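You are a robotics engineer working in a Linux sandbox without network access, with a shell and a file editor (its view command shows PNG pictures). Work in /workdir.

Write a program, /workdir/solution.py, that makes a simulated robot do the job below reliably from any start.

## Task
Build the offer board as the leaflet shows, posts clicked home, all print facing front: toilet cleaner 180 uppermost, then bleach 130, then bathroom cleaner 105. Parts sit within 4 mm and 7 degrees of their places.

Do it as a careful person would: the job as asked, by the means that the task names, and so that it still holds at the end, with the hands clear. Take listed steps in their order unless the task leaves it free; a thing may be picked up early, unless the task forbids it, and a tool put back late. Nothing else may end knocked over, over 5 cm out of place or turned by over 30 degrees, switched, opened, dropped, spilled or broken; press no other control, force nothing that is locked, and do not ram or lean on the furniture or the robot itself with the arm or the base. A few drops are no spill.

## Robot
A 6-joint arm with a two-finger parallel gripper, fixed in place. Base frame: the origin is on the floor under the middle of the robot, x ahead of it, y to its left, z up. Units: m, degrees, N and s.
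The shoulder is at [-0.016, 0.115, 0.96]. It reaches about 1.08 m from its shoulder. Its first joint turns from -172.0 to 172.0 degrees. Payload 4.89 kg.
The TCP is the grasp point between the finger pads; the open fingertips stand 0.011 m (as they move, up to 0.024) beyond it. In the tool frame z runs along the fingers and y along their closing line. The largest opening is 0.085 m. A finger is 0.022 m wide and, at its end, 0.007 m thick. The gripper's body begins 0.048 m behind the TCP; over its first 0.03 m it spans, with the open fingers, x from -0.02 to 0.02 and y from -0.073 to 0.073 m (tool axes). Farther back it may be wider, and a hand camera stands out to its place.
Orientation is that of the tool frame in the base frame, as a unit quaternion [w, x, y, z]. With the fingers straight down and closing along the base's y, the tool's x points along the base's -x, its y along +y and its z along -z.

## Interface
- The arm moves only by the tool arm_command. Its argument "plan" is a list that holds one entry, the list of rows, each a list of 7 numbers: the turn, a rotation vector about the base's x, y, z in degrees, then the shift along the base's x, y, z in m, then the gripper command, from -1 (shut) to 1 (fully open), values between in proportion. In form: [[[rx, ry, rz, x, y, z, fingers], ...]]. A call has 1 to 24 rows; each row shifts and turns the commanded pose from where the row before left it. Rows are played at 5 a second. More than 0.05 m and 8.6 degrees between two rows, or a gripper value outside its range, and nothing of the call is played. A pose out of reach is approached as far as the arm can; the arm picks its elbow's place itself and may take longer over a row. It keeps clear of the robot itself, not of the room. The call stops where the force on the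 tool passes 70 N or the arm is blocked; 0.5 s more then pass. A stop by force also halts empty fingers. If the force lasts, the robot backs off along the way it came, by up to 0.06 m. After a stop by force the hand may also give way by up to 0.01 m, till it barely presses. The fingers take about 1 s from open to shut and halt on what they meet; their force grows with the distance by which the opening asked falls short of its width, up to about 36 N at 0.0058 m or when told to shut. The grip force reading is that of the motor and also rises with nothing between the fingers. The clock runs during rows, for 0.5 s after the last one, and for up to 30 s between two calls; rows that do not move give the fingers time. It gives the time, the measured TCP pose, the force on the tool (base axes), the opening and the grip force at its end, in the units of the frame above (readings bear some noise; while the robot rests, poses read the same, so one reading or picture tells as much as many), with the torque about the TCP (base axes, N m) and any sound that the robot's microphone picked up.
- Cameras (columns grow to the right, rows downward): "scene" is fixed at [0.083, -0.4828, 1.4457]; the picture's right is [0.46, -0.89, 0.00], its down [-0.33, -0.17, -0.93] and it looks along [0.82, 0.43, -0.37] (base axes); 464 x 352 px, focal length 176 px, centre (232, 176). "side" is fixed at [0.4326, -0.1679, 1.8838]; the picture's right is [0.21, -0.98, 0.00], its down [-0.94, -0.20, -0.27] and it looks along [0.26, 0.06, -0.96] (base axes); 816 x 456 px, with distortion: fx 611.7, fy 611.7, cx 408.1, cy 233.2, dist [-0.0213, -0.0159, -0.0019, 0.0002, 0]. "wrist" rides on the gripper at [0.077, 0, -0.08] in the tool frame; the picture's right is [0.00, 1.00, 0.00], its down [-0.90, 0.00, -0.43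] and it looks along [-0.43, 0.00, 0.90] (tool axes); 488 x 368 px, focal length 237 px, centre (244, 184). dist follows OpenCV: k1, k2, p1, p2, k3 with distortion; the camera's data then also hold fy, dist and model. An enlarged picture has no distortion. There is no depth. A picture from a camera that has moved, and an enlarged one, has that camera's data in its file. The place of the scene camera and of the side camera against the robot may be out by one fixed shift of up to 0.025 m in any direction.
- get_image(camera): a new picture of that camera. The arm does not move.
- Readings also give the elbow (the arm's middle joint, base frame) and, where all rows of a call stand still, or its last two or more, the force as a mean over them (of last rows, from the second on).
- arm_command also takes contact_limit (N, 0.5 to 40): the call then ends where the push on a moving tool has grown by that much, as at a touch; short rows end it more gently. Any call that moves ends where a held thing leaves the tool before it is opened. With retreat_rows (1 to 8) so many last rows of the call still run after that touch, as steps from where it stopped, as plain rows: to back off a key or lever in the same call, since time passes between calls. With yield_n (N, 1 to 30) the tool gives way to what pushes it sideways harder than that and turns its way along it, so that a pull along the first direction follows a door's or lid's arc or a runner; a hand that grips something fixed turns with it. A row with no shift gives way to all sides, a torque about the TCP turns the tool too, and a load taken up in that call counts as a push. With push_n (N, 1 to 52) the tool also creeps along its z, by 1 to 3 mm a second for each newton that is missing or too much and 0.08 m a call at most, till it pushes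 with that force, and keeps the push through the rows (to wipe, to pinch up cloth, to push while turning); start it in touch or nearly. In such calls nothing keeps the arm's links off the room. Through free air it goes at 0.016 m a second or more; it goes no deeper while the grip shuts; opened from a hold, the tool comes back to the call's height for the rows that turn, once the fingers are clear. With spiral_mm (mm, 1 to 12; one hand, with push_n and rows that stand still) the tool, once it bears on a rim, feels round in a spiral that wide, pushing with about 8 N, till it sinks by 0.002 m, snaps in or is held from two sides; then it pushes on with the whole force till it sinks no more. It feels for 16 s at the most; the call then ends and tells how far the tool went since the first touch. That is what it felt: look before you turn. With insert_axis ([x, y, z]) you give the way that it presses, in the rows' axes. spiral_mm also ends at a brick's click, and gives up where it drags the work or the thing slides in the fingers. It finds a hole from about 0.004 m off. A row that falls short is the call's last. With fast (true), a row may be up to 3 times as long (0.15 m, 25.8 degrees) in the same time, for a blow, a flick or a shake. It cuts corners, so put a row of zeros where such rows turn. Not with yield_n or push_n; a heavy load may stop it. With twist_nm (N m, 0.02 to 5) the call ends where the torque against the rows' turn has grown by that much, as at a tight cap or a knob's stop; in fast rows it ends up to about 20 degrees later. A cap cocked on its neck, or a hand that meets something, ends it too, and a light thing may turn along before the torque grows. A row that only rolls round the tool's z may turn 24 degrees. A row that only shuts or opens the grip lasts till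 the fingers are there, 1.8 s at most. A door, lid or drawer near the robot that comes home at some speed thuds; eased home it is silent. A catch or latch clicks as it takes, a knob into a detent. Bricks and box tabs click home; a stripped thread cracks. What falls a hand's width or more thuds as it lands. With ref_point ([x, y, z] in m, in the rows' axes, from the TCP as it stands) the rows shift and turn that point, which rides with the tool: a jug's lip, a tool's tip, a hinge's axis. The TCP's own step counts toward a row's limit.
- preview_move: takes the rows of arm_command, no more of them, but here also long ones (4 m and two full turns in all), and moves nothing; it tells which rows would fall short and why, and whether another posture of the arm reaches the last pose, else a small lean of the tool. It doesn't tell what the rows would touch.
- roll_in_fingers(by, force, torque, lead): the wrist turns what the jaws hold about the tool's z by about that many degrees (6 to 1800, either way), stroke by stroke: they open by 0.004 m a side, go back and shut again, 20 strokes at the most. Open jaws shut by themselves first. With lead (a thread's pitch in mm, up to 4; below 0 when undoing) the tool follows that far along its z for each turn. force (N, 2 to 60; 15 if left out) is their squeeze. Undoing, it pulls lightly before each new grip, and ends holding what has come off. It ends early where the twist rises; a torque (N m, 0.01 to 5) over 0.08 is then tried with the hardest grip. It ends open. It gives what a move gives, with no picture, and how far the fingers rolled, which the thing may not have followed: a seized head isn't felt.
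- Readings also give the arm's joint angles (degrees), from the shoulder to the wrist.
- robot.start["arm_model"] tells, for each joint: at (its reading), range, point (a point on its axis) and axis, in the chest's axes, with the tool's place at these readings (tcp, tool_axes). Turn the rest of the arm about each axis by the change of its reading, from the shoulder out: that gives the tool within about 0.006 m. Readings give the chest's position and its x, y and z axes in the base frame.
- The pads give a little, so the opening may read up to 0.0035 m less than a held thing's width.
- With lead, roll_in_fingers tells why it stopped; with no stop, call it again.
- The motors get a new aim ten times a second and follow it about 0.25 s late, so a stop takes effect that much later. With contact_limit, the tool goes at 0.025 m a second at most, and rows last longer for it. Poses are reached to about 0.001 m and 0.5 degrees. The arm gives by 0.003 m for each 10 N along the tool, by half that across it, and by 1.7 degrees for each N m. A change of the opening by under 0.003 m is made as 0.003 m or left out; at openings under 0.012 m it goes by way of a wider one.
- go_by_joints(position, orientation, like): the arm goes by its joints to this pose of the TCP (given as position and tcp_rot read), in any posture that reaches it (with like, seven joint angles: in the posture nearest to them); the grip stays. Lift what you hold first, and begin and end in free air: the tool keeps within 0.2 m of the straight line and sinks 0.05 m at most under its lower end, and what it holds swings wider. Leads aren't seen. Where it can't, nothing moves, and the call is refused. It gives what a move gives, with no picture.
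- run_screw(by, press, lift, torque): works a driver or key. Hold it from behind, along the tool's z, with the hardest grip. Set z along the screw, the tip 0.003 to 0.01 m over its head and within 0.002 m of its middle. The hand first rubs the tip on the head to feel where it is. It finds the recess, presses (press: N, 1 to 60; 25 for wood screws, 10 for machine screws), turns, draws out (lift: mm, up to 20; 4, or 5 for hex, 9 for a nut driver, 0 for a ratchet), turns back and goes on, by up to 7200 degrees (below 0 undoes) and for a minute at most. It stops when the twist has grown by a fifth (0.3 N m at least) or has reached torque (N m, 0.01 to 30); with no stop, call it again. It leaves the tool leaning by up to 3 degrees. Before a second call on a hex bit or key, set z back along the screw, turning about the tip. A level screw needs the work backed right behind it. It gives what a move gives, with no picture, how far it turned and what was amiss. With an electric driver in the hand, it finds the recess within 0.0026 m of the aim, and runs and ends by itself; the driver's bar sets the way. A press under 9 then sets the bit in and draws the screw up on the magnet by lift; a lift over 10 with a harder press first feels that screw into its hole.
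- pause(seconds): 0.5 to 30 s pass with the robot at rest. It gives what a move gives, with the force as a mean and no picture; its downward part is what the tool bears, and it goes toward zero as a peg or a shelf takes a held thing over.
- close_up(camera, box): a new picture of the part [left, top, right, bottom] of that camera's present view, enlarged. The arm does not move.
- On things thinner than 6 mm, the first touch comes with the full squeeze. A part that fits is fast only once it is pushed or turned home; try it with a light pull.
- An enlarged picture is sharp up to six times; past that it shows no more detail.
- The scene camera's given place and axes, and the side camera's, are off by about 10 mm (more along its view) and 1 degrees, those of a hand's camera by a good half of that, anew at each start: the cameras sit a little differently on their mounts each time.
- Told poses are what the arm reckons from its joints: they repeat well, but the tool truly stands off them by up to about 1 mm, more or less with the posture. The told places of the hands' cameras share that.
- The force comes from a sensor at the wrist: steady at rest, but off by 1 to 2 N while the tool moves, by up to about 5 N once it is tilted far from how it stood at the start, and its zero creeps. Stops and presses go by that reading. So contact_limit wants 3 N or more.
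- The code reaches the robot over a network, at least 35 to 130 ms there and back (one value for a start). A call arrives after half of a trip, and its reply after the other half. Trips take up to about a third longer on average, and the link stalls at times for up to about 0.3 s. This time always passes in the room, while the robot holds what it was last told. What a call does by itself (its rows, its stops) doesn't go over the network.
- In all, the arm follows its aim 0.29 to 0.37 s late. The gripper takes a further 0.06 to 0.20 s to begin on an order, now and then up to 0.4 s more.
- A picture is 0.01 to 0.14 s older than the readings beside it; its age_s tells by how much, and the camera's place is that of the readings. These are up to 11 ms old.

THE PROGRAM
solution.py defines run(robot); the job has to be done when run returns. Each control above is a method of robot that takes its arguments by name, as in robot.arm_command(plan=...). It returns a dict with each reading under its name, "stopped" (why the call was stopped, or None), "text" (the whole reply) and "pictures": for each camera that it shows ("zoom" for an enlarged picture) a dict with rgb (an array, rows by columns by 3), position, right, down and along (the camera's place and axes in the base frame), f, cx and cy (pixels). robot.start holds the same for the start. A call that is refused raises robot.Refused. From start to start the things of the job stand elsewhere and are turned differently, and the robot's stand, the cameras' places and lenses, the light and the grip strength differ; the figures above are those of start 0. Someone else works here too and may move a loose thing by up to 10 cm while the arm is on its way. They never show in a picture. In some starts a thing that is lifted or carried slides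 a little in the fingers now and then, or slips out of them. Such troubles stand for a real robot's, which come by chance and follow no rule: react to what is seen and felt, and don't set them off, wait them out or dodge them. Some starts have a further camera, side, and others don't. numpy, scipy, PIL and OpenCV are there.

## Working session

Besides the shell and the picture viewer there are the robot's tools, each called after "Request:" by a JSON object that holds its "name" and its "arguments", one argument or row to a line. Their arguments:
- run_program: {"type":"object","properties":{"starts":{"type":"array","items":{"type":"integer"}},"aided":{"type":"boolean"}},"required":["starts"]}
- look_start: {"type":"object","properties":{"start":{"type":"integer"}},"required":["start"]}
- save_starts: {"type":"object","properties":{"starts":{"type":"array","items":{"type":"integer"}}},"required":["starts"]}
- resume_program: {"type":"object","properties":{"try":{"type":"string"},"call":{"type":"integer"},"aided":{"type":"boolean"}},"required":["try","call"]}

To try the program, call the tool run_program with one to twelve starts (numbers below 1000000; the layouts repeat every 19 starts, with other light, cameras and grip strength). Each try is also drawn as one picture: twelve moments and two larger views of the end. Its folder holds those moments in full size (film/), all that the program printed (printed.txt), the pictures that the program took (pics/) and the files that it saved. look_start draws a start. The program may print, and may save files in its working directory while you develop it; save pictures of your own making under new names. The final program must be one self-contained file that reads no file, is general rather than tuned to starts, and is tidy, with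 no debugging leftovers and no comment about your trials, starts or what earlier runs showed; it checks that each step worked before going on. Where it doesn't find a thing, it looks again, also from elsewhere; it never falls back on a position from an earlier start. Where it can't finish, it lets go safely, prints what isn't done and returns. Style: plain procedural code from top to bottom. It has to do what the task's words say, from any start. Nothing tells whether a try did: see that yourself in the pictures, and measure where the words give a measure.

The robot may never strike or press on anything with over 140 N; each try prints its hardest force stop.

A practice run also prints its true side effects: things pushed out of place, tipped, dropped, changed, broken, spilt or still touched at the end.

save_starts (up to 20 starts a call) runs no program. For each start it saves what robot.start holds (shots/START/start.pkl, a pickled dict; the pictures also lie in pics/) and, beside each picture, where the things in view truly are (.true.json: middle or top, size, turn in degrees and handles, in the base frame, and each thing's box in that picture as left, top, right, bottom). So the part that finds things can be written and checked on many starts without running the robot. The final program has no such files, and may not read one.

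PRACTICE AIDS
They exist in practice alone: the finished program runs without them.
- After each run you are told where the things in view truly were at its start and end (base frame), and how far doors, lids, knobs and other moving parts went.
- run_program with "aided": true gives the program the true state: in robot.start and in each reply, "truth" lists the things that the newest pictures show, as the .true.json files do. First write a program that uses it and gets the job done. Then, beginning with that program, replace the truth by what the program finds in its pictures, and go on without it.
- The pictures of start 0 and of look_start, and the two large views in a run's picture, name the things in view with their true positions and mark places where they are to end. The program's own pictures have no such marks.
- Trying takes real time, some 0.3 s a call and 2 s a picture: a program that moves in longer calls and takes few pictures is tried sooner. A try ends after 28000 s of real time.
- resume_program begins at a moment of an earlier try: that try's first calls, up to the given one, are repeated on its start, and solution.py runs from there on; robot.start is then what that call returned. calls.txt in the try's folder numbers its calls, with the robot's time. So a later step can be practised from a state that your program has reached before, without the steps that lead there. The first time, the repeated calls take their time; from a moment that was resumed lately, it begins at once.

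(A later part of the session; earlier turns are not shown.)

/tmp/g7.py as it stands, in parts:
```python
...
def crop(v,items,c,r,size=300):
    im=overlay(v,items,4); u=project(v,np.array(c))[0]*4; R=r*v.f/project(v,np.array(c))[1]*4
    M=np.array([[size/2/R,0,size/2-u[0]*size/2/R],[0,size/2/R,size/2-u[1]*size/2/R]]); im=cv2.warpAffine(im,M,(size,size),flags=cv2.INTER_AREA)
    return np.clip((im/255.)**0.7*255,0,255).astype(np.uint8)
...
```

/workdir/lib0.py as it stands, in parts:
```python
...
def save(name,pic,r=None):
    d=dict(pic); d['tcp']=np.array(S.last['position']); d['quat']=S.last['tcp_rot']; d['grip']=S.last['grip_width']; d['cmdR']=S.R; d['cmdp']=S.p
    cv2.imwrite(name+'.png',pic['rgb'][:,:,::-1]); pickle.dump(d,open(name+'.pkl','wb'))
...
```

```bash
cd /workdir; sed -n 1861,2232p solution.py
```

```text
    if part.kind == "post" and not part.clicked:
        raise Setback("it did not click home")


def room_on_floor(part, pose):
    """The gap between a loose part at this pose and what stands beside it; -1 if it would leave the tray."""
    things, points = obstacles(part), points_of(part, part.pose)
    walls = things[corners(things)[..., 2].max(1) > points[:, 2].min() + 0.003]
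    x, y, _ = apply(inverse(job.tray), [middle_of(part, part.pose), middle_of(part, pose)]).T
    now, then = np.maximum(-0.205 - x, np.abs(y) - 0.33)
    return gap(placed(pose, part.shape.boxes), walls, 0.05) if then < max(now + 0.001, 0) else -1.0


def first_free_stroke(part, tools, ways):
    """One of the tool poses and the first of the ways along which the shut fingers can go from it; else None."""
    for way, tool in product(ways, tools):
        if room_along([shift(z=HOVER) @ tool, tool, shift(*way) @ tool], hand_boxes(0), obstacles(part), 0.01) > 0.002:
            return tool, way
    return None


def is_face_down(part):
    return part.kind == "panel" and part.pose[2, 0] > 0.5


def rolled_up(pose):
    """Where a face-down panel stands when it has been rolled over its ledge."""
    return levelled(pose @ shift(x=-0.028)) @ shift(x=0.028)


def rolling_stroke(part):
    """The stroke that rolls a face-down panel onto its foot, by the upper edge of that foot; else None."""
    if not is_face_down(part) or room_on_floor(part, rolled_up(part.pose)) < -0.003:
        return None
    slant = inverse(levelled(job.base.pose)) @ levelled(part.pose)
    slant[:3, 3] = 0
    turns = [slant @ turn(y=-15) @ turn(z=yaw) for yaw in (0, 180)]
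    tools = [touching(apply(part.pose, (0.002, y, 0.004)), -UP, turns) for y in (0, 0.025, -0.025)]
    return first_free_stroke(part, tools, [length * levelled(part.pose)[:3, 0] for length in (0.06, 0.05, 0.04)])


def freeing_stroke(part):
    """A stroke that drags a part by its top to more room, out of a spot where it can't be gripped or rolled."""
    least, options = min(room_on_floor(part, part.pose), 0.003) - 0.001, []
    for yaw in range(0, 360, 30):
        for length in np.arange(0.015, 0.11, 0.015):
            way = apply(turn(z=yaw), length * X)
            room = room_on_floor(part, shift(*way) @ part.pose)
            if room < least:
                break
            if is_face_down(part):
                room = min(room + 0.015, room_on_floor(part, shift(*way) @ rolled_up(part.pose)))
            options.append((room - 0.05 * abs(length - 0.04) + 0.005 * job.random.random(), way))
    points = points_of(part, part.pose)
    top = points[points[:, 2] > points[:, 2].max() - 0.003]
    tools = [touching(point, -UP, FROM_ABOVE + FROM_THE_FRONT[1::2] + [turn(y=20)])
             for point in (top.mean(0), *(0.3 * top.mean(0) + 0.7 * top[:4]))]
    return first_free_stroke(part, tools, [way for _, way in sorted(options, key=lambda option: -option[0])])


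def drag(part, tool, way):
    """Presses the shut fingers on a loose part and draws them along the way."""
    job.asked_opening = 0.0
    travel(shift(z=HOVER) @ tool)
    play(line(job.aim, shift(z=-0.004) @ tool, 0.003), contact_limit=3)
    steps = line(job.aim, shift(*way) @ job.aim, np.linalg.norm(way) / 20)
    play([job.aim] * 4 + steps, push_n=8, insert_axis=(-UP).tolist())
    job.aim, part.pose, part.sure = job.tool, shift(*way / 2) @ part.pose, False
    play(line(job.aim, shift(*way / 5 + STANDOFF * UP) @ job.aim, 0.005), rest=1, contact_limit=15)


def confirm_after_release(part):
    """Measures the part by a look from where the hand has drawn back to."""
    view = snap(points_of(part, part.pose), 0.015)
    lean = 3 if part.kind in ("tile", "star") else 0.5
    fit = rated_fit(part, part.pose, [view], [unexplained(part, view)], (0.7, 1.2, 1, 0.5, lean, 0.7), part.pose)
    if fit.good or fit.support > 0.6:
        part.pose, part.sure = fit.pose, True


def misfit(part):
    """How far the part is from its seat: sideways and upward (m), and turned (degrees)."""
    goal = min((part.parent.pose @ seat for seat in seats_of(part)), key=lambda goal: angle(goal, part.pose))
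    off = middle_of(part, part.pose) - middle_of(part, goal) if part.kind == "star" else (part.pose - goal)[:3, 3]
    return np.linalg.norm(off[:2]), off[2], angle(goal, part.pose)


def is_seated(part):
    aside, high, turned = misfit(part)
    near = aside < 0.0033 and abs(high) < 0.0028 and turned < (12 if part.digit else 5)
    return near and (part.clicked or part.kind != "post")


def is_stuck_in_guides(part):
    aside, high, turned = misfit(part)
    return aside < 0.006 and turned < 12 and high < part.entry - 0.003 and (high > 0.002 or part.kind == "post")


def confirm_print(part):
    """Reads the front of a seated part, and turns its pose round if the print says so."""
    if part.kind in PRINT_FIELDS and go_to_view(middle_of(part, part.pose), 0, 50, 0.22):
        views = [snap(points_of(part, part.pose))]
        part.pose = right_way_round(part, part.pose, views, [])
        if shows_other_digit(part, part.pose, views):
            raise Setback("it shows another digit")


# ---------------------------------------------------------------- standing the figures and the star upright
# They can lean in their slots by more than is allowed, and jolts to the board make them do so.

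LEAN_FORWARD, LEAN_BACK = -4.7, 5.0


def fitted(kind):
    return [part for part in job.parts if part.kind == kind and part.home]


def lean_of(part):
    """How far the part leans back, in degrees."""
    return np.degrees(np.arcsin(part.pose[:3, 2] @ job.base.pose[:3, 0]))


def leans(part):
    return part.home and not LEAN_FORWARD < lean_of(part) < LEAN_BACK


def measure_standing(parts):
    """Finds how parts stand in their slots, by slanting views from both sides."""
    seats, views = [goal_of(part) for part in parts], [[] for _ in parts]
    for yaw in (40, -40) if parts else ():
        if go_to_view(np.mean([middle_of(part, seat) for part, seat in zip(parts, seats)], 0), yaw, 60, 0.25):
            for part, seat, pictures in zip(parts, seats, views):
                pictures.append(snap(points_of(part, seat)))
    for part, seat, pictures in zip(parts, seats, views):
        fits = [fit_shape(part.shape, seat @ turn(y=lean), pictures, (0.7, 1, 0.7, 0.3, 2, 0.5), solids(part), seat)
                for lean in (-8, -4, 0, 4, 7)]
        fit = max(fits, key=lambda fit: fit.support)
        if fit.support > 0.35:
            part.pose = fit.pose
        else:
            lose(part, part.pose)


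def creep_to(tool):
    """Takes the hand the last millimetres to a pose, slowly and without overshooting."""
    for _ in range(6):
        miss = (tool - job.tool)[:3, 3]
        if np.linalg.norm(miss[:2]) < 0.0004:
            return
        play(line(job.aim, shift(*0.75 * miss) @ job.aim, 0.0004), rest=1)


def tip_back(part, lean):
    """Pushes against the front of a part with the shut fingers, till it leans back this far."""
    job.asked_opening, back = 0.0, job.base.pose[:3, 0]
    hinge = levelled(job.base.pose)
    hinge[:3, 3] = apply(part.pose, part.entry / 2 * UP)
    spot = apply(hinge @ turn(y=lean), (-0.0026, 0, part.shape.middle[2] + 0.0085))
    tool = touching(spot, back, FROM_THE_FRONT)
    travel(shift(*-HOVER * back) @ tool)
    feel_to(shift(*-0.009 * back) @ tool, 5)
    creep_to(tool)
    play(line(job.aim, shift(*-0.004 * back) @ job.aim, 0.0005))
    feel_to(shift(*-HOVER * back) @ tool, 10)


def room_beside(figure):
    """The side of a figure (1 is left) with more room for a finger, and how much is to spare there."""
    rooms = {1: 0.004, -1: 0.004}
    for other in fitted("tile"):
        aside = apply(inverse(figure.pose), other.pose[:3, 3])[1]
        if other.parent is figure.parent and 0 < abs(aside) < 0.045 and other is not figure:
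            rooms[np.sign(aside)] = min(abs(aside) - 0.033, 0.0039)
    return max(rooms.items(), key=lambda room: room[1])


def drag_forward(figure):
    """Puts a finger against the side of a figure that leans back, and draws it forward."""
    job.asked_opening, (back, left) = 0.04, job.base.pose[:3, :2].T
    side, room = room_beside(figure)
    midway = apply(figure.pose, (0.0022, side * (0.02 + room / 2 + job.asked_opening / 2), 0.024))
    tool = touching(midway, back, FROM_THE_FRONT[:3]) @ shift(z=fingertip(0) - fingertip(job.asked_opening))
    travel(shift(*-HOVER * back) @ tool)
    feel_to(shift(*-0.008 * back) @ tool, 5)
    for aside in (0, 0.0008, -0.0008):
        creep_to(shift(*(aside * left - 0.007 * back)) @ tool)
        free = job.force
        if play(line(job.aim, shift(*0.0075 * back) @ job.aim, 0.001), rest=1, contact_limit=3):
            if (job.force - free) @ back > -1.5:
                against = shift(*-side * (room / 2 + 0.003) * left) @ job.aim
                drawn = shift(*(-side * 0.001 * left - 0.012 * back)) @ against
                play(line(job.aim, against, 0.001) + [against] + line(against, drawn, 0.003), rest=1)
                break
    feel_to(shift(*-HOVER * back) @ tool, 10)


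def stand_up(kind):
    """Rights the parts of a kind that lean too far. True if all stood well to begin with."""
    aims = {part.name: 1.3 for part in fitted(kind)}
    measure_standing(fitted(kind))
    for turn_number in range(12):
        # A finger beside a figure can upset its neighbours, so that comes first, from the middle out.
        leaning = [part for part in fitted(kind) if leans(part)]
        leaning.sort(key=lambda part: (lean_of(part) < 0, part.seat[1, 3] != SLOT_Y[1]))
        if not leaning:
            return turn_number == 0
        tipped = [part for part in leaning if lean_of(part) < 0]
        for part in leaning:
            try:
                if lean_of(part) < 0:
                    tip_back(part, aims[part.name])
                elif part.digit:
                    drag_forward(part)
                else:
                    part.home = False
            except Setback as setback:
                print(f"{part.name}: {setback}")
                recover()
        measure_standing(fitted(kind))
        for part in filter(leans, tipped):
            aims[part.name] = np.clip(aims[part.name] - np.sign(lean_of(part)), -0.7, 4.3)
    return False


# ---------------------------------------------------------------- the job

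ATTEMPTS = 20


def set_down(part):
    """Frees the hand of a part: at a halfway place if one serves, else on what is right below."""
    try:
        get_clear(0.01)
        places = open_places(part) + (standing_places(part) if job.move.place.final else [])
        costs = [placing_cost(place, grip_in_hand(), obstacles()) for place in places]
        if min(costs, default=np.inf) < np.inf:
            put(places[np.argmin(costs)])
    except Setback as setback:
        print(f"{part.name}: {setback}")
    if job.held:
        play(line(job.aim, shift(z=job.tray[2, 3] + TRAY_TOP - job.aim[2, 3]) @ job.aim, 0.005), contact_limit=4)
        let_go()


def recover():
    """Brings the hand, empty, into free air after a setback."""
    job.aim = job.tool
    try:
        if job.held:
            set_down(job.held)
        get_clear(0.0)
    except Setback as setback:
        print(f"While drawing back: {setback}")


def carry(part, move):
    pick(part, move)
    put(move.place)


def swap_with_twin(part):
    """Lets an equal loose part stand in for this one, if there is any."""
    twins = [other for other in known_parts(part) if not other.home and other.parent
             and (other.kind, other.colour, other.digit) == (part.kind, part.colour, part.digit)]
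    for twin in twins[:1]:
        part.pose, part.sure, twin.pose, twin.sure = twin.pose, twin.sure, part.pose, part.sure
    return bool(twins)


def advance(part, whim):
    """One step that brings a located part nearer to its seat."""
    if is_stuck_in_guides(part):
        push_home(part)
        confirm_after_release(part)
    elif move := next_move(part, whim):
        carry(part, move)
        if move.place.final:
            confirm_after_release(part)
    elif stroke := rolling_stroke(part):
        drag(part, *stroke)
    elif move := best_move(part, open_places(part), obstacles(part), whim + 2):
        carry(part, move)
    elif stroke := freeing_stroke(part):
        drag(part, *stroke)
    elif not swap_with_twin(part):
        raise Setback("there is no way to take hold of it")


def fit_part(part):
    """Brings one part to its seat, starting again after each setback. False if that fails."""
    job.wanted, setbacks = part, []
    for _ in range(ATTEMPTS):
        try:
            if not part.sure:
                locate(part)
            if is_seated(part):
                confirm_print(part)
            if is_seated(part):
                goal = goal_of(part)
                play_in_guides = (inverse(goal) @ part.pose)[1, 3] if part.kind == "panel" else 0.0
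                part.pose, part.home = goal @ shift(y=play_in_guides), True
                return True
            advance(part, 0.5 * len(setbacks))
        except Setback as setback:
            print(f"{part.name}: {setback}")
            part.sure = False
            setbacks.append(setback)
            recover()
            if sum(isinstance(setback, Missing) for setback in setbacks) > 1:
                break
    return False


def clear_the_back():
    """Brings caps to the front that the finished board would put out of the hand's reach."""
    board = joined(*[placed(goal_of(p), p.shape.boxes) for p in job.parts if p.parent and p.kind != "cap"])
    for cap in [part for part in job.parts if part.kind == "cap"]:
        for attempt in range(4):
            try:
                locate(cap)
                places = open_places(cap)
                later = best_move(cap, places, joined(obstacles(cap), board))
                now = best_move(cap, places, obstacles(cap), 0.5 * attempt)
                if now and (not later or later.cost > now.cost + 2):
                    carry(cap, now)
                break
            except Setback as setback:
                print(f"{cap.name}: {setback}")
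                cap.sure = False
                recover()


def prepare(robot):
    job.robot, job.held, job.wanted, job.clicked, job.refuted = robot, None, None, False, []
    note(robot.start)
    job.aim, job.asked_opening = job.tool, FULL_OPENING
    picture = robot.start["pictures"]["wrist"]
    job.mount = job.told_mount = inverse(job.tool) @ camera_pose(picture)
    job.lens = as_view(picture)
    list_parts()


def build():
    """Fits the parts in their order and rights what leans; all that has come loose is fitted again."""
    kit = [part for part in job.parts if part.parent]
    for _ in range(5):
        for part in kit:
            if not part.home and not fit_part(part):
                return
        stand_up("tile")
        untouched = stand_up("star")
        for star in fitted("star"):
            star.home = is_seated(star)
        if untouched and all(part.home and not leans(part) for part in kit):
            return


def run(robot):
    prepare(robot)
    try:
        survey()
        clear_the_back()
        build()
        go_to_view(apply(job.base.pose, (0, 0, 0.12)), 0, 55, 0.38)
    except Exception as error:  # Whatever went wrong, nothing may stay in the hand.
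        print(f"Stopped: {error!r}")
        with suppress(robot.Refused):
            recover()
    faults = [f"{part.name} is not in place" for part in job.parts if part.parent and not part.home]
    faults += [f"{part.name} leans" for part in job.parts if part.parent and leans(part)]
    print("Not done: " + ", ".join(faults) if faults else "The offer board is built.")
```

```bash
cd /workdir; python - <<'E'
import glob
from PIL import Image, ImageDraw
W,H=480,400
m=Image.new('RGB',(W*4,H*3))
for i,d in enumerate(sorted(glob.glob('runs/060_start*'))):
    im=Image.open(d+'/film.png').convert('RGB').crop((820,660,1100,893)).rotate(180).resize((W,H),Image.LANCZOS)
    ImageDraw.Draw(im).text((4,4),d[-8:],fill=(0,255,255))
    m.paste(im,(i%4*W,i//4*H))
m.save('view/ends060.png')
E
for d in runs/060_*; do cmp $d/solution.py solution.py; done; sed -n 1,1480p solution.py | grep -nE '^\s*#|  # ' | cut -c1-160
```

```text
30:# ---------------------------------------------------------------- poses and boxes
123:# ---------------------------------------------------------------- the kit
206:# The turns that lay each kind on a side, and those that leave its outline the same.
213:# The printed field on the front of a part: half its width, its lower and its upper end.
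231:# ---------------------------------------------------------------- what stands where
233:# The table, the tray and its holders, in axes that lie on top of the base as it comes on the tray.
239:# Room that the arm keeps out of: the cloths and the leaflet behind the tray, and beyond the table's ends.
243:# Where a post may stand while it is not known where it is.
248:# The slots in the holders: half their sizes in x and y, and their depth.
348:# ---------------------------------------------------------------- the arm and the hand
437:# ---------------------------------------------------------------- moving
664:# ---------------------------------------------------------------- pictures and fitting shapes to them
839:# ---------------------------------------------------------------- colours and print
842:# The least edge support and colour contrast that prove a part whose colour is not a strong one.
922:# ---------------------------------------------------------------- finding a part in pictures
1224:# ---------------------------------------------------------------- surveying the table
1226:# Views of the tray: the x and y of the point looked at, the heading, the slope and the distance.
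1329:# ---------------------------------------------------------------- keeping track of the parts
1422:# ---------------------------------------------------------------- choosing a grip and a place
1427:# Where the pads can pinch each kind of part: the point, the closing line, the width and a cost.
1446:# The ways in which a part may be laid down between two grips.
```

View /workdir/view/ends060.png

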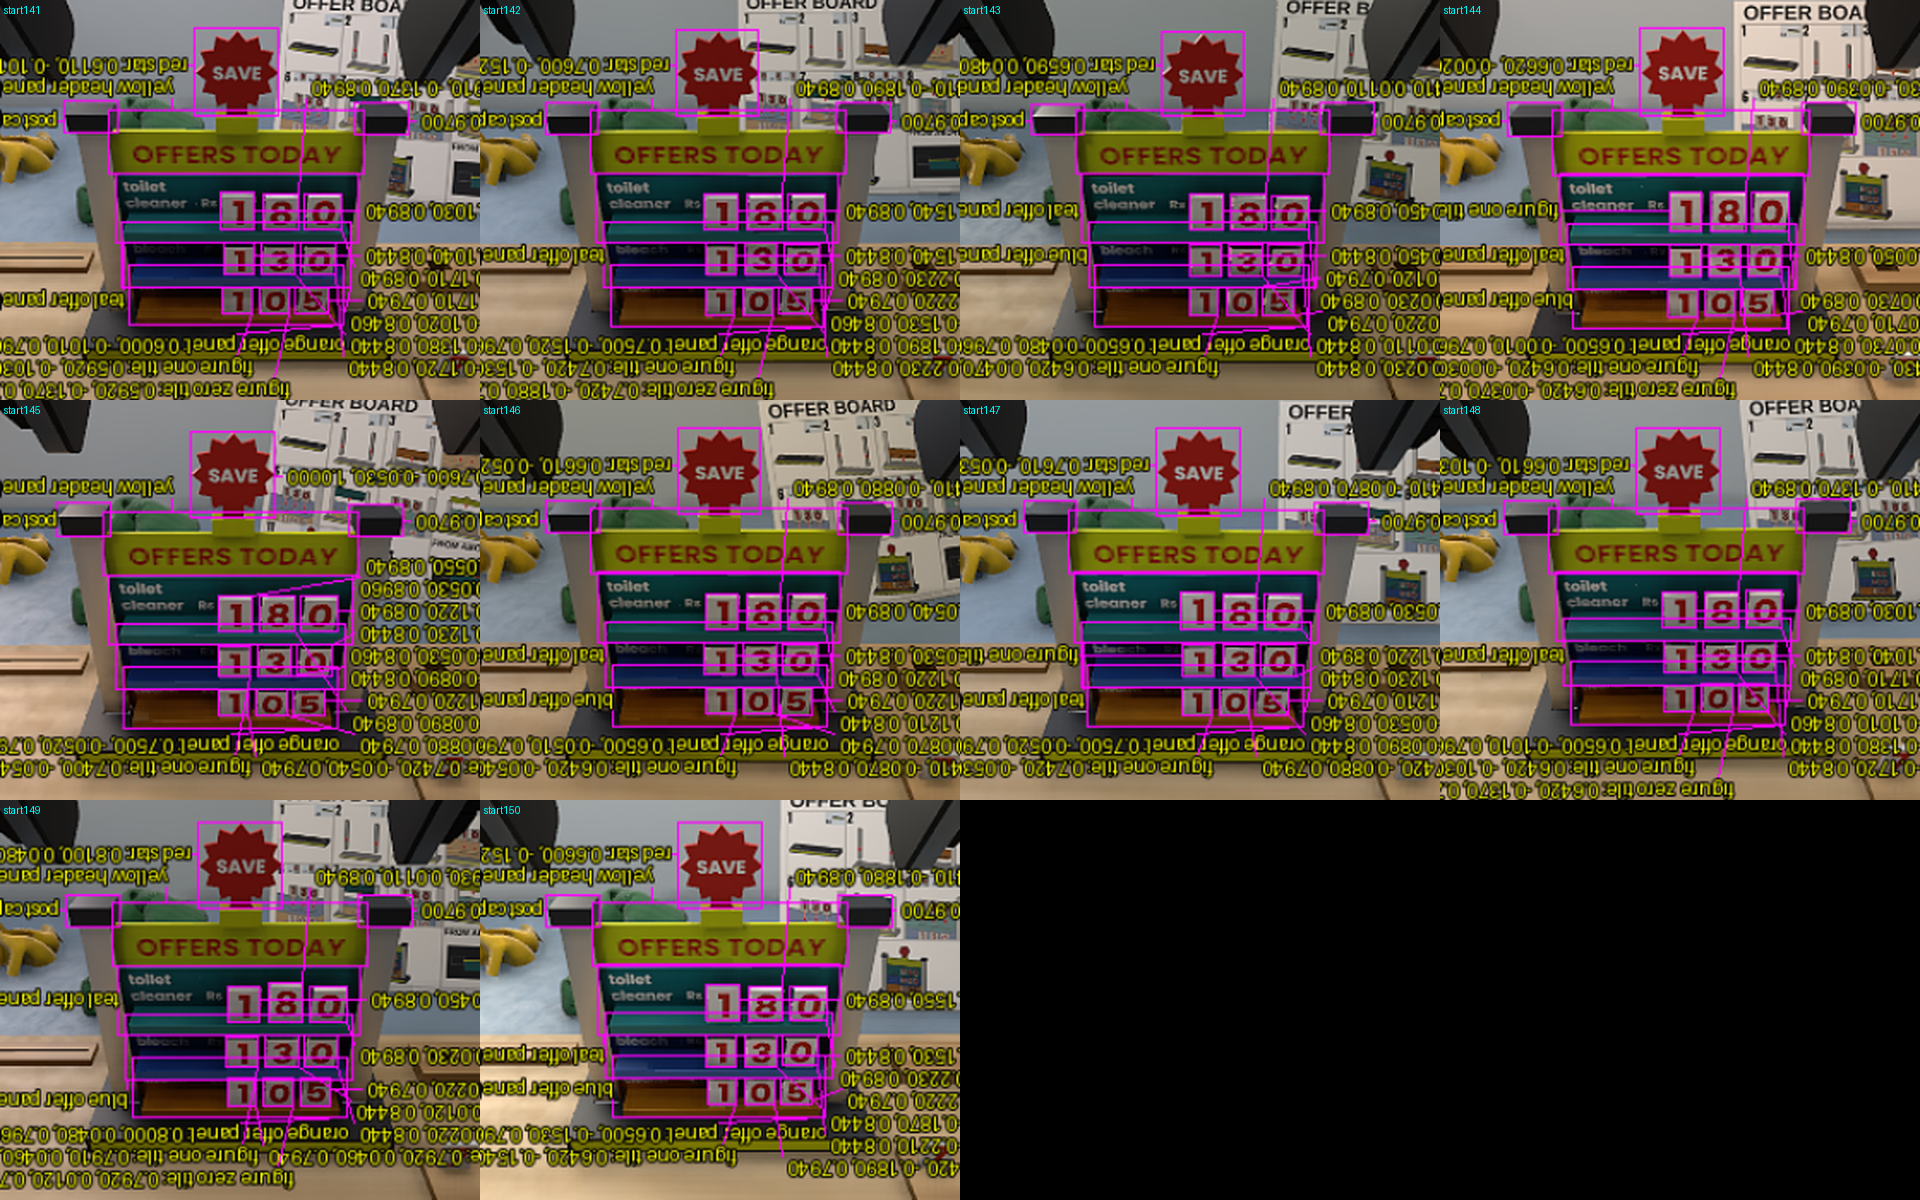

